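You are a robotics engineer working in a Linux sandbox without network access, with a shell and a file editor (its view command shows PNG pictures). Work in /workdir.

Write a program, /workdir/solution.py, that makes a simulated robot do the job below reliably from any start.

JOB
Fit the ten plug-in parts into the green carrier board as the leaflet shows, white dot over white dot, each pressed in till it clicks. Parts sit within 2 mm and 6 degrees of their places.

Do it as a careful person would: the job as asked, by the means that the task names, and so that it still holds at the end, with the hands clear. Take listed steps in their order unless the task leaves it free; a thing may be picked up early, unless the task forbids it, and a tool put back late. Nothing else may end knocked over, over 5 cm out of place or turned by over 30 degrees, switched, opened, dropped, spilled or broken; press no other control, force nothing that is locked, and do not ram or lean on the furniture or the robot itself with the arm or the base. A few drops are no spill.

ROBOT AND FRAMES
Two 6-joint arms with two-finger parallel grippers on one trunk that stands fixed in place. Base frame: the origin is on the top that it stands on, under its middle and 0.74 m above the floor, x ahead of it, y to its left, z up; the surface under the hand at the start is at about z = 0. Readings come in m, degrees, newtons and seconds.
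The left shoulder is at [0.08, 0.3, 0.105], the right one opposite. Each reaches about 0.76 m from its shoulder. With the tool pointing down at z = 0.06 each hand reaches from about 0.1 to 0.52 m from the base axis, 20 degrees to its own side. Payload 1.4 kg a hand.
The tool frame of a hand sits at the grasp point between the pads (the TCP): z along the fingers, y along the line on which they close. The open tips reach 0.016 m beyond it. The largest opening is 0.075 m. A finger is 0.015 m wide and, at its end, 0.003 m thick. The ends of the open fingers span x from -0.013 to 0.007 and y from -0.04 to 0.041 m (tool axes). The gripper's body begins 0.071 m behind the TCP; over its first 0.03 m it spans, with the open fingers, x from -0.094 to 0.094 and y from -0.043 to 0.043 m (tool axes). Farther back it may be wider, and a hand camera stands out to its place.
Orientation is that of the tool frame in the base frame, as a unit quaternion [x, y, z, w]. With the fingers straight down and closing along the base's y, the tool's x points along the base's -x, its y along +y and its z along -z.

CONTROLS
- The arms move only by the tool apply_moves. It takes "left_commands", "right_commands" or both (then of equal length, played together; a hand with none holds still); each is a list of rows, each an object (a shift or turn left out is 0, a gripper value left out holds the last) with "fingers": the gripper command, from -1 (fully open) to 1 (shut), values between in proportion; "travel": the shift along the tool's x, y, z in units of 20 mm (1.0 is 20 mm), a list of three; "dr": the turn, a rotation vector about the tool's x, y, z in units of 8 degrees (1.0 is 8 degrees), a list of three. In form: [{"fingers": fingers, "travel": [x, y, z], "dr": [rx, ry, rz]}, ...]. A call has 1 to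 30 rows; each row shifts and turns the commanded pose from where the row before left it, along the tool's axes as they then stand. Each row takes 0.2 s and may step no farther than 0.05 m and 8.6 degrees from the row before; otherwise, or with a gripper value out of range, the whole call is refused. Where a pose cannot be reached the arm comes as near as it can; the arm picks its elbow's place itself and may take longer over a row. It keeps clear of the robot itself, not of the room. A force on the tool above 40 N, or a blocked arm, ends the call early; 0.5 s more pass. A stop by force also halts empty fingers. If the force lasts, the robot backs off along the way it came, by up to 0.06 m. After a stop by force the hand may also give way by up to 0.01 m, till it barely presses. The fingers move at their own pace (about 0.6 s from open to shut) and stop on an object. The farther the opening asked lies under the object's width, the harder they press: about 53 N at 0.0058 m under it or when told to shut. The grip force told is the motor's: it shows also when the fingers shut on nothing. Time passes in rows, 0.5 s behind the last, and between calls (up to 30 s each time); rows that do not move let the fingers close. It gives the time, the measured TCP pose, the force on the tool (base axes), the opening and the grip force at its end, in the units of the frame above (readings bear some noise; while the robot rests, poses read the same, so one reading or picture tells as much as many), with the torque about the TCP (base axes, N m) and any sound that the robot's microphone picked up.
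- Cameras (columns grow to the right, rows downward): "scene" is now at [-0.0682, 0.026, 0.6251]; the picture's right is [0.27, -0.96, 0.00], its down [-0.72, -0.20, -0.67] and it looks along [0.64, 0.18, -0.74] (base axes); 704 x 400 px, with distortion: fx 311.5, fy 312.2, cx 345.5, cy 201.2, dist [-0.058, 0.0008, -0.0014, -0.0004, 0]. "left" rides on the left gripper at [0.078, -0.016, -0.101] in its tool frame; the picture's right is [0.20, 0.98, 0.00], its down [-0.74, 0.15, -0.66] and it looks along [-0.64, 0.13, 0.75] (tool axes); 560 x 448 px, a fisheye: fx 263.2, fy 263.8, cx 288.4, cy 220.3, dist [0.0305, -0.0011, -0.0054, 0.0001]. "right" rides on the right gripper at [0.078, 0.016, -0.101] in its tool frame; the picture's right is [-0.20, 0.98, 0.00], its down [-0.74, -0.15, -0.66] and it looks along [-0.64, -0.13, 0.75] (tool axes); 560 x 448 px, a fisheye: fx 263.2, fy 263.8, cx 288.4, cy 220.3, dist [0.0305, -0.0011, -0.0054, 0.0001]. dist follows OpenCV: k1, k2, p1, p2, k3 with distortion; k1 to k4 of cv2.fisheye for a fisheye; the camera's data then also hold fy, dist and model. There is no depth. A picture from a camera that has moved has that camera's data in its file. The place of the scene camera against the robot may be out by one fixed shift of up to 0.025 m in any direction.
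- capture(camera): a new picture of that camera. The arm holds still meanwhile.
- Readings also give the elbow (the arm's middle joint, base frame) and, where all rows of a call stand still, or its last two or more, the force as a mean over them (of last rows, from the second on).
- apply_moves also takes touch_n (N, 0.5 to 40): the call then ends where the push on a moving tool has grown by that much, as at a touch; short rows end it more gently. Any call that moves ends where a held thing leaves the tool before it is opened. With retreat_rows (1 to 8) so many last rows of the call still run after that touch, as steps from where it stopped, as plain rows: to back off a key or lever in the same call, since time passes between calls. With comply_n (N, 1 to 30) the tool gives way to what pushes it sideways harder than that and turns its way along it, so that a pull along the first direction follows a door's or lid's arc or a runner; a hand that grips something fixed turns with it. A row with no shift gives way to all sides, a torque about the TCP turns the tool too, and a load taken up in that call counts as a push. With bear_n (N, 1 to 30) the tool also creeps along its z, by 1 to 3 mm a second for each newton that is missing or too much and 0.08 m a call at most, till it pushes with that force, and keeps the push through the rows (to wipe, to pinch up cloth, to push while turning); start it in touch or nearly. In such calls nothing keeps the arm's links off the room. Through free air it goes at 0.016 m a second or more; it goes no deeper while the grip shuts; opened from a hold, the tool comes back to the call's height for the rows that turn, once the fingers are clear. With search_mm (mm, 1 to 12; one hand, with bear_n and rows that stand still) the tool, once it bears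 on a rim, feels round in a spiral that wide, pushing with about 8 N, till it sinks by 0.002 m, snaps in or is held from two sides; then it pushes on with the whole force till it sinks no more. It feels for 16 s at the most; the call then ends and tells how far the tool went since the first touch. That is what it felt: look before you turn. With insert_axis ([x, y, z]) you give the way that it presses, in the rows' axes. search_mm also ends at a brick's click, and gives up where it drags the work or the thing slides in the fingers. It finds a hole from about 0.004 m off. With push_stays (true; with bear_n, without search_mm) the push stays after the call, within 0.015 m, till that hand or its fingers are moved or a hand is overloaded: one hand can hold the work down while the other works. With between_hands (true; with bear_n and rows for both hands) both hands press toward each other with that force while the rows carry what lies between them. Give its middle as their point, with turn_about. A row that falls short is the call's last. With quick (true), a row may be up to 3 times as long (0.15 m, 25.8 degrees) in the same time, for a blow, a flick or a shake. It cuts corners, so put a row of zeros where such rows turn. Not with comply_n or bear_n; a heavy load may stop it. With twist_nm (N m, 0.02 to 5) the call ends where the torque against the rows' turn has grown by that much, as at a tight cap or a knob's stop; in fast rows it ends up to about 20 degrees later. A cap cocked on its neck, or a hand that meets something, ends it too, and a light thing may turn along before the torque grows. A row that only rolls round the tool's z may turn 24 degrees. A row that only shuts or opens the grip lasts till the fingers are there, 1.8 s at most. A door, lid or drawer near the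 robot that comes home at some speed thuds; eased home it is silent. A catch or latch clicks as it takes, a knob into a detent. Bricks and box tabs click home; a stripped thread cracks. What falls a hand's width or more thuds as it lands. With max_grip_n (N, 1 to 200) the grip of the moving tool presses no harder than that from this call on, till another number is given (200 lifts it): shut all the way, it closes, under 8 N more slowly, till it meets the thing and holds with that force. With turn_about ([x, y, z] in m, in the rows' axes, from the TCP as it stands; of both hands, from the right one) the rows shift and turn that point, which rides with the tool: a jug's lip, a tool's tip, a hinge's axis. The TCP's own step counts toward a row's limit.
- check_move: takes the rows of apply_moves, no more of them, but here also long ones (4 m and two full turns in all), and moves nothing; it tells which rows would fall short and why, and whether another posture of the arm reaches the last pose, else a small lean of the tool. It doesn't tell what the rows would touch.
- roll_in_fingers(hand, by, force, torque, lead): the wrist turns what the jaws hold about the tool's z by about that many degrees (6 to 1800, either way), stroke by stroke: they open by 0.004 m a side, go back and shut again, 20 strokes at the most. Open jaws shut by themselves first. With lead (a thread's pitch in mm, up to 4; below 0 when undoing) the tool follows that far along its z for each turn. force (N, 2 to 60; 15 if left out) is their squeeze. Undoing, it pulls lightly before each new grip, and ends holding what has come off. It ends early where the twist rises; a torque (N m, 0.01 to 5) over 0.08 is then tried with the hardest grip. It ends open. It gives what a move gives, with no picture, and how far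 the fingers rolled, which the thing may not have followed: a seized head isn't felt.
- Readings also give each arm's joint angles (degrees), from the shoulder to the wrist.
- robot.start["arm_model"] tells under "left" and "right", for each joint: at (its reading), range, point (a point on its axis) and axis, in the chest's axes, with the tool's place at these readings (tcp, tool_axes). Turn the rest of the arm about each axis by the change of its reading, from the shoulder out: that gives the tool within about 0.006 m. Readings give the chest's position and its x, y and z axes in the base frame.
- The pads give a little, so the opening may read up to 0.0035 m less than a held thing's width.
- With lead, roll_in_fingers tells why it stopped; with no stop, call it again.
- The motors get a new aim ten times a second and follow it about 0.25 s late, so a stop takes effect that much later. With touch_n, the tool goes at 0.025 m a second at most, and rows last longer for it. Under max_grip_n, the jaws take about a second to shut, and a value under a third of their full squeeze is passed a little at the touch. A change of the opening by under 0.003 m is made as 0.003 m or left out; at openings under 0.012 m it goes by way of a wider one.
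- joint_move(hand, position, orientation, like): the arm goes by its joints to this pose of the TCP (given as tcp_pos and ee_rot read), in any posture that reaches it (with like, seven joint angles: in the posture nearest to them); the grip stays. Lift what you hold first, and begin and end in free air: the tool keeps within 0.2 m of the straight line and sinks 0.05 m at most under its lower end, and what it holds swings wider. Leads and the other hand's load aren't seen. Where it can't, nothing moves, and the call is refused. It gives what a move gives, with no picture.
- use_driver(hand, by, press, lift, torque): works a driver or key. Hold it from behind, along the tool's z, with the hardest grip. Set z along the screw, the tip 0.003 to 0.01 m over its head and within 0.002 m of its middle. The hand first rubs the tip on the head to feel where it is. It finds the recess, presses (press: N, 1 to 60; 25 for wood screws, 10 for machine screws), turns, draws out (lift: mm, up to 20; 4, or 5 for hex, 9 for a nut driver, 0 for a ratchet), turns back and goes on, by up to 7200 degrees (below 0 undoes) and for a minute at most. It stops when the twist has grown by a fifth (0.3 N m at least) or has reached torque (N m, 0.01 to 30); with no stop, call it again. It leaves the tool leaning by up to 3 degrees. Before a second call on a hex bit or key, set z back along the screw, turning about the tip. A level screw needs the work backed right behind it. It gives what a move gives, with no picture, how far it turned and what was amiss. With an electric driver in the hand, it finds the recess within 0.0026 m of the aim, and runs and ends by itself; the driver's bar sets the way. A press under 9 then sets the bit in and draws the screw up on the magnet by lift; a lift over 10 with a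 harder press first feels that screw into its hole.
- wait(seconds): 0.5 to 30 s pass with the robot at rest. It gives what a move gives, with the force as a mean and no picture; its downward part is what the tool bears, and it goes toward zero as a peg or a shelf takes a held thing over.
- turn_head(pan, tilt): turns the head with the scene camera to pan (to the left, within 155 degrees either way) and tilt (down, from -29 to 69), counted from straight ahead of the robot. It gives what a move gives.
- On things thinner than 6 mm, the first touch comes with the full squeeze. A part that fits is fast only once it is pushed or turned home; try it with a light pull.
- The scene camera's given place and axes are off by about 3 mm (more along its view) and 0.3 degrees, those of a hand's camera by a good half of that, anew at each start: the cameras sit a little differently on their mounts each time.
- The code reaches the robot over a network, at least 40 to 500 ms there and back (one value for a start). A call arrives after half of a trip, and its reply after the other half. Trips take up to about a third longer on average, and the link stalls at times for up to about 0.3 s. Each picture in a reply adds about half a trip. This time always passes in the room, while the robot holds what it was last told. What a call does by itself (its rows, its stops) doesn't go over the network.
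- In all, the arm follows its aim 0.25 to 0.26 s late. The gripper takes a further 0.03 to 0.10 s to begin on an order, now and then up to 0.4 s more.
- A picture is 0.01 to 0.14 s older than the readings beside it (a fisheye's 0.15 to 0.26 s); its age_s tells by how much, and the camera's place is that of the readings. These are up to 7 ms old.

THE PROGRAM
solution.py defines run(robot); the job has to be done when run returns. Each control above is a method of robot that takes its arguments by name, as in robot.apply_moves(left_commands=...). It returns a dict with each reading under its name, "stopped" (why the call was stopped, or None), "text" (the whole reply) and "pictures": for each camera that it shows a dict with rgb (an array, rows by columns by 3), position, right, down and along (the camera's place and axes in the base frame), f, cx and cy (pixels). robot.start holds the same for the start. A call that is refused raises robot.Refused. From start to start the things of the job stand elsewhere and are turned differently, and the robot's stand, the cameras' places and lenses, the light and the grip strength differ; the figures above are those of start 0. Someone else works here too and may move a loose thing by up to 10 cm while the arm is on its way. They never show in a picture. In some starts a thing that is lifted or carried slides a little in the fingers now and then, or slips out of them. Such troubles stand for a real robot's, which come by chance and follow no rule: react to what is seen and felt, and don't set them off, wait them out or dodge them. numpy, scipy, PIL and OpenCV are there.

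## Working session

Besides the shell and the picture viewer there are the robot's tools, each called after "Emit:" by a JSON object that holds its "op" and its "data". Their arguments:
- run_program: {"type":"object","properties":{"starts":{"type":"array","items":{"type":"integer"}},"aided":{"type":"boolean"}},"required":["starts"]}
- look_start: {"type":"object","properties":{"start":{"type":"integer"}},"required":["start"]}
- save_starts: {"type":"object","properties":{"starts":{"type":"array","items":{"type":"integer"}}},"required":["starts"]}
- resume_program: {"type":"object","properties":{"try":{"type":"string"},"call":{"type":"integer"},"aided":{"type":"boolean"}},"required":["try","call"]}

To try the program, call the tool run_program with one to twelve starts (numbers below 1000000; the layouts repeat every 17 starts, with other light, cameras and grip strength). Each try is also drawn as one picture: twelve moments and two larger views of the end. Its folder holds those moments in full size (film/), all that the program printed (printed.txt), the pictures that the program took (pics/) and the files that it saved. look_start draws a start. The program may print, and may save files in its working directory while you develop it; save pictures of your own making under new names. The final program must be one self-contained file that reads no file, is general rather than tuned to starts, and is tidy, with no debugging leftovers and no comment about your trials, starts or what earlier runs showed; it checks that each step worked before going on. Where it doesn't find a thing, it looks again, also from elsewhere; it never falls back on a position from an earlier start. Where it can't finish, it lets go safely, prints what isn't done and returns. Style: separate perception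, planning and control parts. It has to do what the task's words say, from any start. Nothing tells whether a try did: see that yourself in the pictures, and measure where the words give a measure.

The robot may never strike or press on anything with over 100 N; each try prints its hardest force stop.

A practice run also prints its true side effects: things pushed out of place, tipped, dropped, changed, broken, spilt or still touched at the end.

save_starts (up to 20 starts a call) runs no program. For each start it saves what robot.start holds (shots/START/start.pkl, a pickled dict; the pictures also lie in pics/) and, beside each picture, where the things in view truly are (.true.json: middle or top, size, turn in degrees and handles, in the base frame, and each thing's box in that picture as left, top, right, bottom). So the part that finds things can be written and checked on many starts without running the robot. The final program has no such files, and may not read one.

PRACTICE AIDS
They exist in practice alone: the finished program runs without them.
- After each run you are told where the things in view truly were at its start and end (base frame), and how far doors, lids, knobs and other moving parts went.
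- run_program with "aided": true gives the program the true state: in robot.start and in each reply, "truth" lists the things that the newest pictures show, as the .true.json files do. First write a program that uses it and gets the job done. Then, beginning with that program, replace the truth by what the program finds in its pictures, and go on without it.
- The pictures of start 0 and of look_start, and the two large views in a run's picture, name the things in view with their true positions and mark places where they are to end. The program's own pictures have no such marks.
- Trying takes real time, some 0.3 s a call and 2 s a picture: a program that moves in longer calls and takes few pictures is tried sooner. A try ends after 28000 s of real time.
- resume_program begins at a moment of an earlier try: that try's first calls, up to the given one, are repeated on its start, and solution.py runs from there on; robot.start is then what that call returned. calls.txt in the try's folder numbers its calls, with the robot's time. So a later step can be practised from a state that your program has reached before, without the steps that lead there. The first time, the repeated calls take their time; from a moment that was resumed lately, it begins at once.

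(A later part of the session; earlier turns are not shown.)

Emit:
{"op": "run_program", "data": {"starts": [51009,51010,51011,51012,51013,51014,51015,51016]}}

```text
start 51009: the program ran to its end; ended at 925 s after 573 calls; force stops 0; side effects: none; picture: runs/049_start51009/film.png
truly, at the start (base frame, m): motor driver module middle [0.221, -0.091, 0.011], turned -28.0 degrees; motor driver module middle [0.359, 0.269, 0.011], turned 36.0 degrees; motor driver module middle [0.387, -0.085, 0.011], turned 87.0 degrees; regulator module middle [0.446, 0.12, 0.01], turned 133.0 degrees; processor module middle [0.172, 0.069, 0.007], turned -127.0 degrees; motion sensor module middle [0.438, 0.254, 0.009], turned -14.0 degrees; radio module middle [0.198, -0.161, 0.01], turned 27.0 degrees; power relay middle [0.283, -0.137, 0.009], turned -93.0 degrees; fuse cartridge middle [0.451, 0.196, 0.005], turned 95.0 degrees; round buzzer middle [0.389, -0.151, 0.009], turned 37.0 degrees; leaflet middle [0.611, 0.09, 0.133], turned -90.0 degrees
truly, at the end (base frame, m): motor driver module middle [0.361, 0.07, 0.028], turned -90.0 degrees; motor driver module middle [0.361, 0.162, 0.028], turned -90.0 degrees; motor driver module middle [0.361, 0.116, 0.028], turned -90.0 degrees; regulator module middle [0.361, 0.021, 0.028], turned -90.0 degrees; processor module middle [0.315, 0.148, 0.025], turned -90.0 degrees; motion sensor module middle [0.315, 0.082, 0.027], turned -90.0 degrees; radio module middle [0.315, 0.026, 0.028], turned -90.0 degrees; power relay middle [0.271, 0.148, 0.03], turned -90.0 degrees; fuse cartridge middle [0.271, 0.09, 0.028], turned 90.0 degrees; round buzzer middle [0.271, 0.032, 0.026], turned -54.0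 degrees
All ten parts are fitted.

start 51010: the program ran to its end; ended at 1034 s after 511 calls; force stops 1, the hardest at 40 N; side effects: none; picture: runs/049_start51010/film.png
truly, at the start (base frame, m): motor driver module middle [0.181, 0.077, 0.011], turned -55.0 degrees; motor driver module middle [0.303, 0.172, 0.011], turned -66.0 degrees; motor driver module middle [0.45, -0.176, 0.011], turned 142.0 degrees; regulator module middle [0.37, 0.18, 0.01], turned -175.0 degrees; processor module middle [0.299, -0.372, 0.007], turned -59.0 degrees; motion sensor module middle [0.438, -0.031, 0.009], turned -177.0 degrees; radio module middle [0.297, -0.206, 0.01], turned -143.0 degrees; power relay middle [0.379, -0.225, 0.009], turned -36.0 degrees; fuse cartridge middle [0.076, 0.141, 0.005], turned 16.0 degrees; round buzzer middle [0.096, -0.025, 0.009], turned -5.0 degrees; leaflet middle [0.608, 0.029, 0.133], turned -91.0 degrees
truly, at the end (base frame, m): motor driver module middle [0.361, 0.016, 0.028], turned -90.0 degrees; motor driver module middle [0.361, 0.062, 0.028], turned -90.0 degrees; motor driver module middle [0.361, -0.03, 0.028], turned -90.0 degrees; regulator module middle [0.361, -0.079, 0.028], turned -91.0 degrees; processor module middle [0.315, 0.048, 0.025], turned -90.0 degrees; motion sensor module middle [0.315, -0.018, 0.027], turned -90.0 degrees; radio module middle [0.315, -0.074, 0.028], turned -91.0 degrees; power relay middle [0.271, 0.048, 0.03], turned -90.0 degrees; fuse cartridge middle [0.271, -0.01, 0.028], turned 90.0 degrees; round buzzer middle [0.271, -0.068, 0.026], turned -157.0 degrees
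Setback with the driver: the part isn't where it was seen
All ten parts are fitted.

start 51011: the program ran to its end; ended at 997 s after 595 calls; force stops 0; side effects: none; picture: runs/049_start51011/film.png
truly, at the start (base frame, m): motor driver module middle [0.16, 0.248, 0.011], turned 167.0 degrees; motor driver module middle [0.359, -0.07, 0.011], turned 149.0 degrees; regulator module middle [0.106, 0.19, 0.01], turned -162.0 degrees; processor module middle [0.274, -0.131, 0.007], turned 21.0 degrees; motion sensor module middle [0.258, 0.297, 0.009], turned -131.0 degrees; radio module middle [0.135, -0.16, 0.01], turned 26.0 degrees; power relay middle [0.368, 0.274, 0.009], turned -78.0 degrees; fuse cartridge middle [0.4, 0.342, 0.005], turned -34.0 degrees; round buzzer middle [0.353, -0.167, 0.009], turned -136.0 degrees; leaflet middle [0.529, 0.057, 0.133], turned -95.0 degrees
truly, at the end (base frame, m): motor driver module middle [0.311, 0.162, 0.028], turned -90.0 degrees; motor driver module middle [0.311, 0.07, 0.028], turned -90.0 degrees; motor driver module middle [0.311, 0.116, 0.028], turned -90.0 degrees; regulator module middle [0.311, 0.021, 0.028], turned -90.0 degrees; processor module middle [0.265, 0.148, 0.025], turned -90.0 degrees; motion sensor module middle [0.265, 0.082, 0.027], turned -90.0 degrees; radio module middle [0.265, 0.026, 0.028], turned -90.0 degrees; power relay middle [0.221, 0.148, 0.03], turned -90.0 degrees; fuse cartridge middle [0.221, 0.09, 0.028], turned 90.0 degrees; round buzzer middle [0.221, 0.032, 0.026], turned 161.0 degrees
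Setback with the driver: the part isn't where it was seen
All ten parts are fitted.

start 51012: the program ran to its end; ended at 946 s after 586 calls; force stops 0; side effects: none; picture: runs/049_start51012/film.png
truly, at the start (base frame, m): motor driver module middle [0.165, -0.133, 0.011], turned 42.0 degrees; motor driver module middle [0.459, -0.119, 0.011], turned 161.0 degrees; motor driver module middle [0.169, -0.016, 0.011], turned -81.0 degrees; regulator module middle [0.45, 0.242, 0.01], turned -129.0 degrees; processor module middle [0.295, -0.361, 0.007], turned 6.0 degrees; motion sensor module middle [0.105, 0.034, 0.009], turned -28.0 degrees; radio module middle [0.188, 0.078, 0.01], turned 115.0 degrees; power relay middle [0.148, -0.225, 0.009], turned -34.0 degrees; fuse cartridge middle [0.325, 0.093, 0.005], turned -115.0 degrees; round buzzer middle [0.299, -0.245, 0.009], turned 61.0 degrees; leaflet middle [0.596, -0.039, 0.133], turned -88.0 degrees
truly, at the end (base frame, m): motor driver module middle [0.361, -0.08, 0.028], turned -90.0 degrees; motor driver module middle [0.361, 0.012, 0.028], turned -90.0 degrees; motor driver module middle [0.361, -0.034, 0.028], turned -90.0 degrees; regulator module middle [0.361, -0.129, 0.028], turned -90.0 degrees; processor module middle [0.315, -0.002, 0.025], turned -90.0 degrees; motion sensor module middle [0.315, -0.068, 0.027], turned -90.0 degrees; radio module middle [0.315, -0.124, 0.028], turned -90.0 degrees; power relay middle [0.271, -0.002, 0.03], turned -90.0 degrees; fuse cartridge middle [0.271, -0.06, 0.028], turned 90.0 degrees; round buzzer middle [0.271, -0.118, 0.026], turned -179.0 degrees
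Setback with the driver: the part isn't where it was seen
All ten parts are fitted.

start 51013: the program ran to its end; ended at 930 s after 535 calls; force stops 1, the hardest at 40 N; side effects: none; picture: runs/049_start51013/film.png
truly, at the start (base frame, m): motor driver module middle [0.183, 0.09, 0.011], turned 87.0 degrees; motor driver module middle [0.337, 0.396, 0.011], turned 83.0 degrees; motor driver module middle [0.337, -0.082, 0.011], turned 106.0 degrees; regulator module middle [0.229, 0.392, 0.01], turned -48.0 degrees; processor module middle [0.461, 0.091, 0.007], turned 139.0 degrees; motion sensor module middle [0.243, 0.291, 0.009], turned 69.0 degrees; radio module middle [0.446, -0.067, 0.01], turned -139.0 degrees; power relay middle [0.308, 0.272, 0.009], turned 90.0 degrees; fuse cartridge middle [0.173, 0.207, 0.005], turned 36.0 degrees; round buzzer middle [0.376, -0.159, 0.009], turned -177.0 degrees; leaflet middle [0.615, 0.143, 0.133], turned -89.0 degrees
truly, at the end (base frame, m): motor driver module middle [0.361, 0.166, 0.028], turned -90.0 degrees; motor driver module middle [0.361, 0.212, 0.028], turned -90.0 degrees; motor driver module middle [0.361, 0.12, 0.028], turned -90.0 degrees; regulator module middle [0.361, 0.071, 0.028], turned -90.0 degrees; processor module middle [0.315, 0.198, 0.025], turned -90.0 degrees; motion sensor module middle [0.315, 0.132, 0.027], turned -90.0 degrees; radio module middle [0.315, 0.076, 0.028], turned -90.0 degrees; power relay middle [0.271, 0.198, 0.03], turned 89.0 degrees; fuse cartridge middle [0.271, 0.14, 0.028], turned 89.0 degrees; round buzzer middle [0.271, 0.082, 0.026], turned 63.0 degrees
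All ten parts are fitted.

start 51014: the program ran to its end; ended at 1018 s after 531 calls; force stops 0; side effects: none; picture: runs/049_start51014/film.png
truly, at the start (base frame, m): motor driver module middle [0.479, 0.135, 0.011], turned -23.0 degrees; motor driver module middle [0.365, 0.292, 0.011], turned -27.0 degrees; motor driver module middle [0.243, -0.244, 0.011], turned 74.0 degrees; regulator module middle [0.47, 0.209, 0.01], turned -19.0 degrees; processor module middle [0.408, -0.13, 0.007], turned 40.0 degrees; motion sensor module middle [0.431, 0.059, 0.009], turned 155.0 degrees; radio module middle [0.298, -0.109, 0.01], turned 99.0 degrees; power relay middle [0.167, 0.016, 0.009], turned -125.0 degrees; fuse cartridge middle [0.264, 0.314, 0.005], turned -133.0 degrees; round buzzer middle [0.391, -0.192, 0.009], turned 137.0 degrees; leaflet middle [0.617, 0.062, 0.133], turned -89.0 degrees
truly, at the end (base frame, m): motor driver module middle [0.361, 0.162, 0.028], turned -90.0 degrees; motor driver module middle [0.361, 0.116, 0.028], turned -90.0 degrees; motor driver module middle [0.361, 0.07, 0.028], turned -90.0 degrees; regulator module middle [0.361, 0.021, 0.028], turned -90.0 degrees; processor module middle [0.315, 0.148, 0.025], turned -90.0 degrees; motion sensor module middle [0.315, 0.082, 0.027], turned -90.0 degrees; radio module middle [0.315, 0.026, 0.028], turned -90.0 degrees; power relay middle [0.271, 0.148, 0.03], turned -90.0 degrees; fuse cartridge middle [0.271, 0.09, 0.028], turned -90.0 degrees; round buzzer middle [0.271, 0.032, 0.026], turned -73.0 degrees
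All ten parts are fitted.

start 51015: the program ran to its end; ended at 1010 s after 588 calls; force stops 0; side effects: none; picture: runs/049_start51015/film.png
truly, at the start (base frame, m): motor driver module middle [0.373, 0.151, 0.011], turned -126.0 degrees; motor driver module middle [0.178, 0.192, 0.011], turned 121.0 degrees; motor driver module middle [0.418, -0.226, 0.011], turned 111.0 degrees; regulator module middle [0.34, 0.315, 0.01], turned -137.0 degrees; processor module middle [0.222, -0.142, 0.007], turned 84.0 degrees; motion sensor module middle [0.475, 0.013, 0.009], turned -29.0 degrees; radio module middle [0.174, 0.014, 0.01], turned -78.0 degrees; power relay middle [0.443, -0.114, 0.009], turned -23.0 degrees; fuse cartridge middle [0.462, 0.232, 0.005], turned -24.0 degrees; round buzzer middle [0.194, -0.053, 0.009], turned 62.0 degrees; leaflet middle [0.611, -0.01, 0.133], turned -90.0 degrees
truly, at the end (base frame, m): motor driver module middle [0.361, 0.062, 0.028], turned -90.0 degrees; motor driver module middle [0.361, -0.03, 0.028], turned -90.0 degrees; motor driver module middle [0.361, 0.016, 0.028], turned -90.0 degrees; regulator module middle [0.361, -0.079, 0.028], turned -90.0 degrees; processor module middle [0.315, 0.048, 0.025], turned -90.0 degrees; motion sensor module middle [0.315, -0.018, 0.027], turned -90.0 degrees; radio module middle [0.315, -0.074, 0.028], turned -90.0 degrees; power relay middle [0.271, 0.048, 0.03], turned 90.0 degrees; fuse cartridge middle [0.271, -0.01, 0.028], turned -90.0 degrees; round buzzer middle [0.271, -0.068, 0.026], turned -148.0 degrees
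Setback with the fuse: there is no way to take the part
All ten parts are fitted.

start 51016: the program ran to its end; ended at 1004 s after 608 calls; force stops 0; side effects: none; picture: runs/049_start51016/film.png
truly, at the start (base frame, m): motor driver module middle [0.438, 0.311, 0.011], turned 48.0 degrees; motor driver module middle [0.465, 0.243, 0.011], turned 140.0 degrees; motor driver module middle [0.244, -0.13, 0.011], turned -21.0 degrees; regulator module middle [0.323, 0.415, 0.01], turned -80.0 degrees; processor module middle [0.253, -0.243, 0.007], turned -153.0 degrees; motion sensor module middle [0.198, 0.221, 0.009], turned -74.0 degrees; radio module middle [0.449, -0.121, 0.01], turned -90.0 degrees; power relay middle [0.157, 0.027, 0.009], turned 102.0 degrees; fuse cartridge middle [0.423, -0.003, 0.005], turned 111.0 degrees; round buzzer middle [0.37, -0.074, 0.009], turned 125.0 degrees; leaflet middle [0.611, 0.09, 0.133], turned -90.0 degrees
truly, at the end (base frame, m): motor driver module middle [0.361, 0.116, 0.028], turned -90.0 degrees; motor driver module middle [0.361, 0.162, 0.028], turned -90.0 degrees; motor driver module middle [0.361, 0.07, 0.028], turned -90.0 degrees; regulator module middle [0.361, 0.021, 0.028], turned -90.0 degrees; processor module middle [0.315, 0.148, 0.025], turned -90.0 degrees; motion sensor module middle [0.315, 0.082, 0.027], turned -90.0 degrees; radio module middle [0.315, 0.026, 0.028], turned -90.0 degrees; power relay middle [0.271, 0.148, 0.03], turned 90.0 degrees; fuse cartridge middle [0.271, 0.09, 0.028], turned 91.0 degrees; round buzzer middle [0.271, 0.032, 0.026], turned 94.0 degrees
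Setback with the driver: the part isn't where it was seen
All ten parts are fitted.
```

```bash
cd /workdir && cmp solution.py old/final_v10.py && echo same && python -c "import ast;ast.parse(open('solution.py').read());print('parses')" && wc -l solution.py && grep -nE "open\(|np\.load|pickle|imread|imwrite|truth" solution.py; ls runs | tail -20
```

```text
same
parses
2485 solution.py
047_start2031
047_start2032
047_start2034
048_start51000
048_start51001
048_start51002
048_start51003
048_start51004
048_start51005
048_start51006
048_start51007
048_start51008
049_start51009
049_start51010
049_start51011
049_start51012
049_start51013
049_start51014
049_start51015
049_start51016
```

View /workdir/runs/049_start51015/film.png

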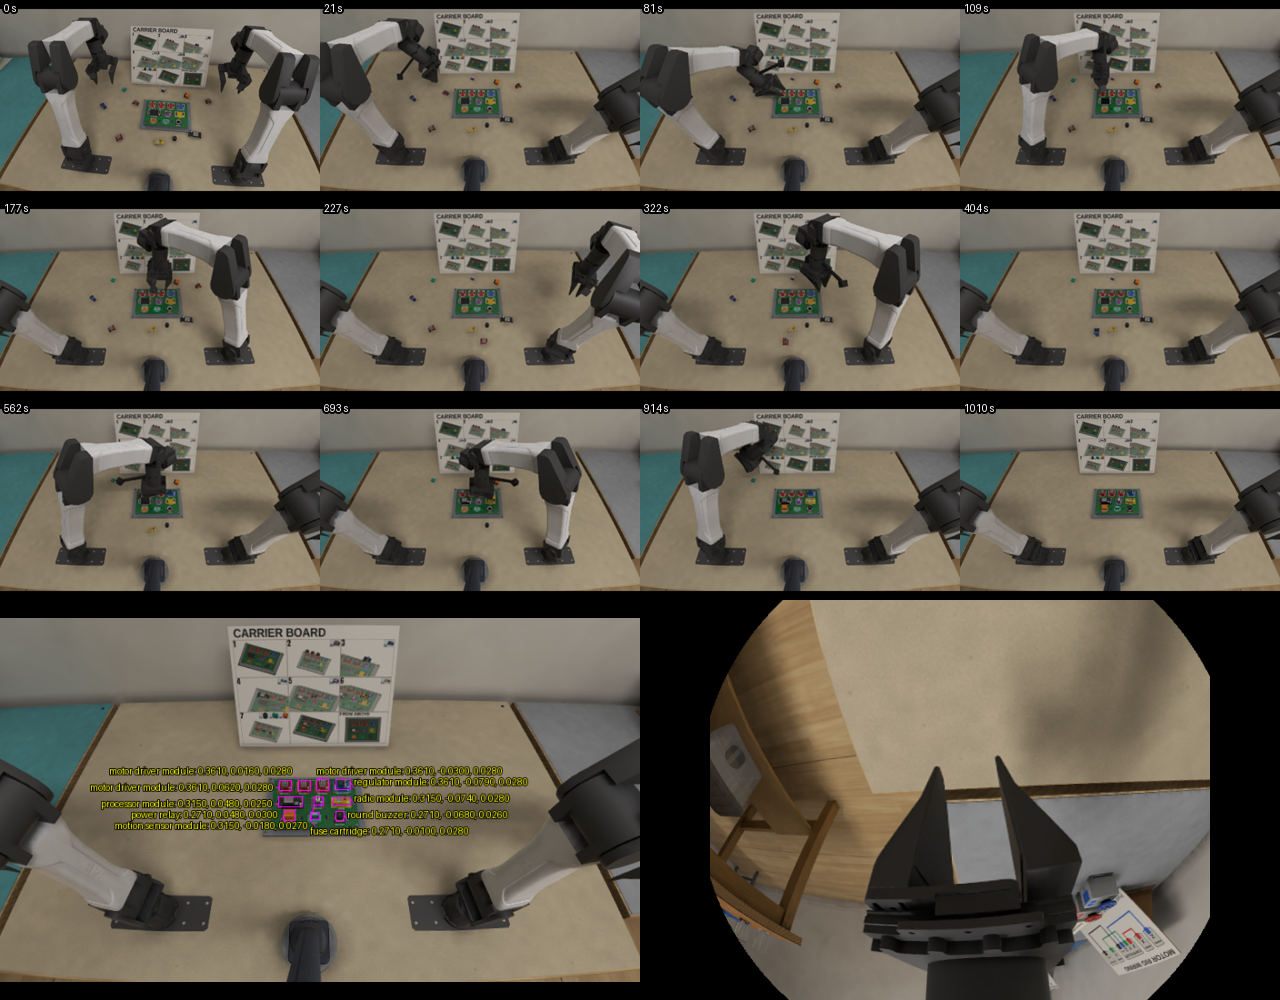

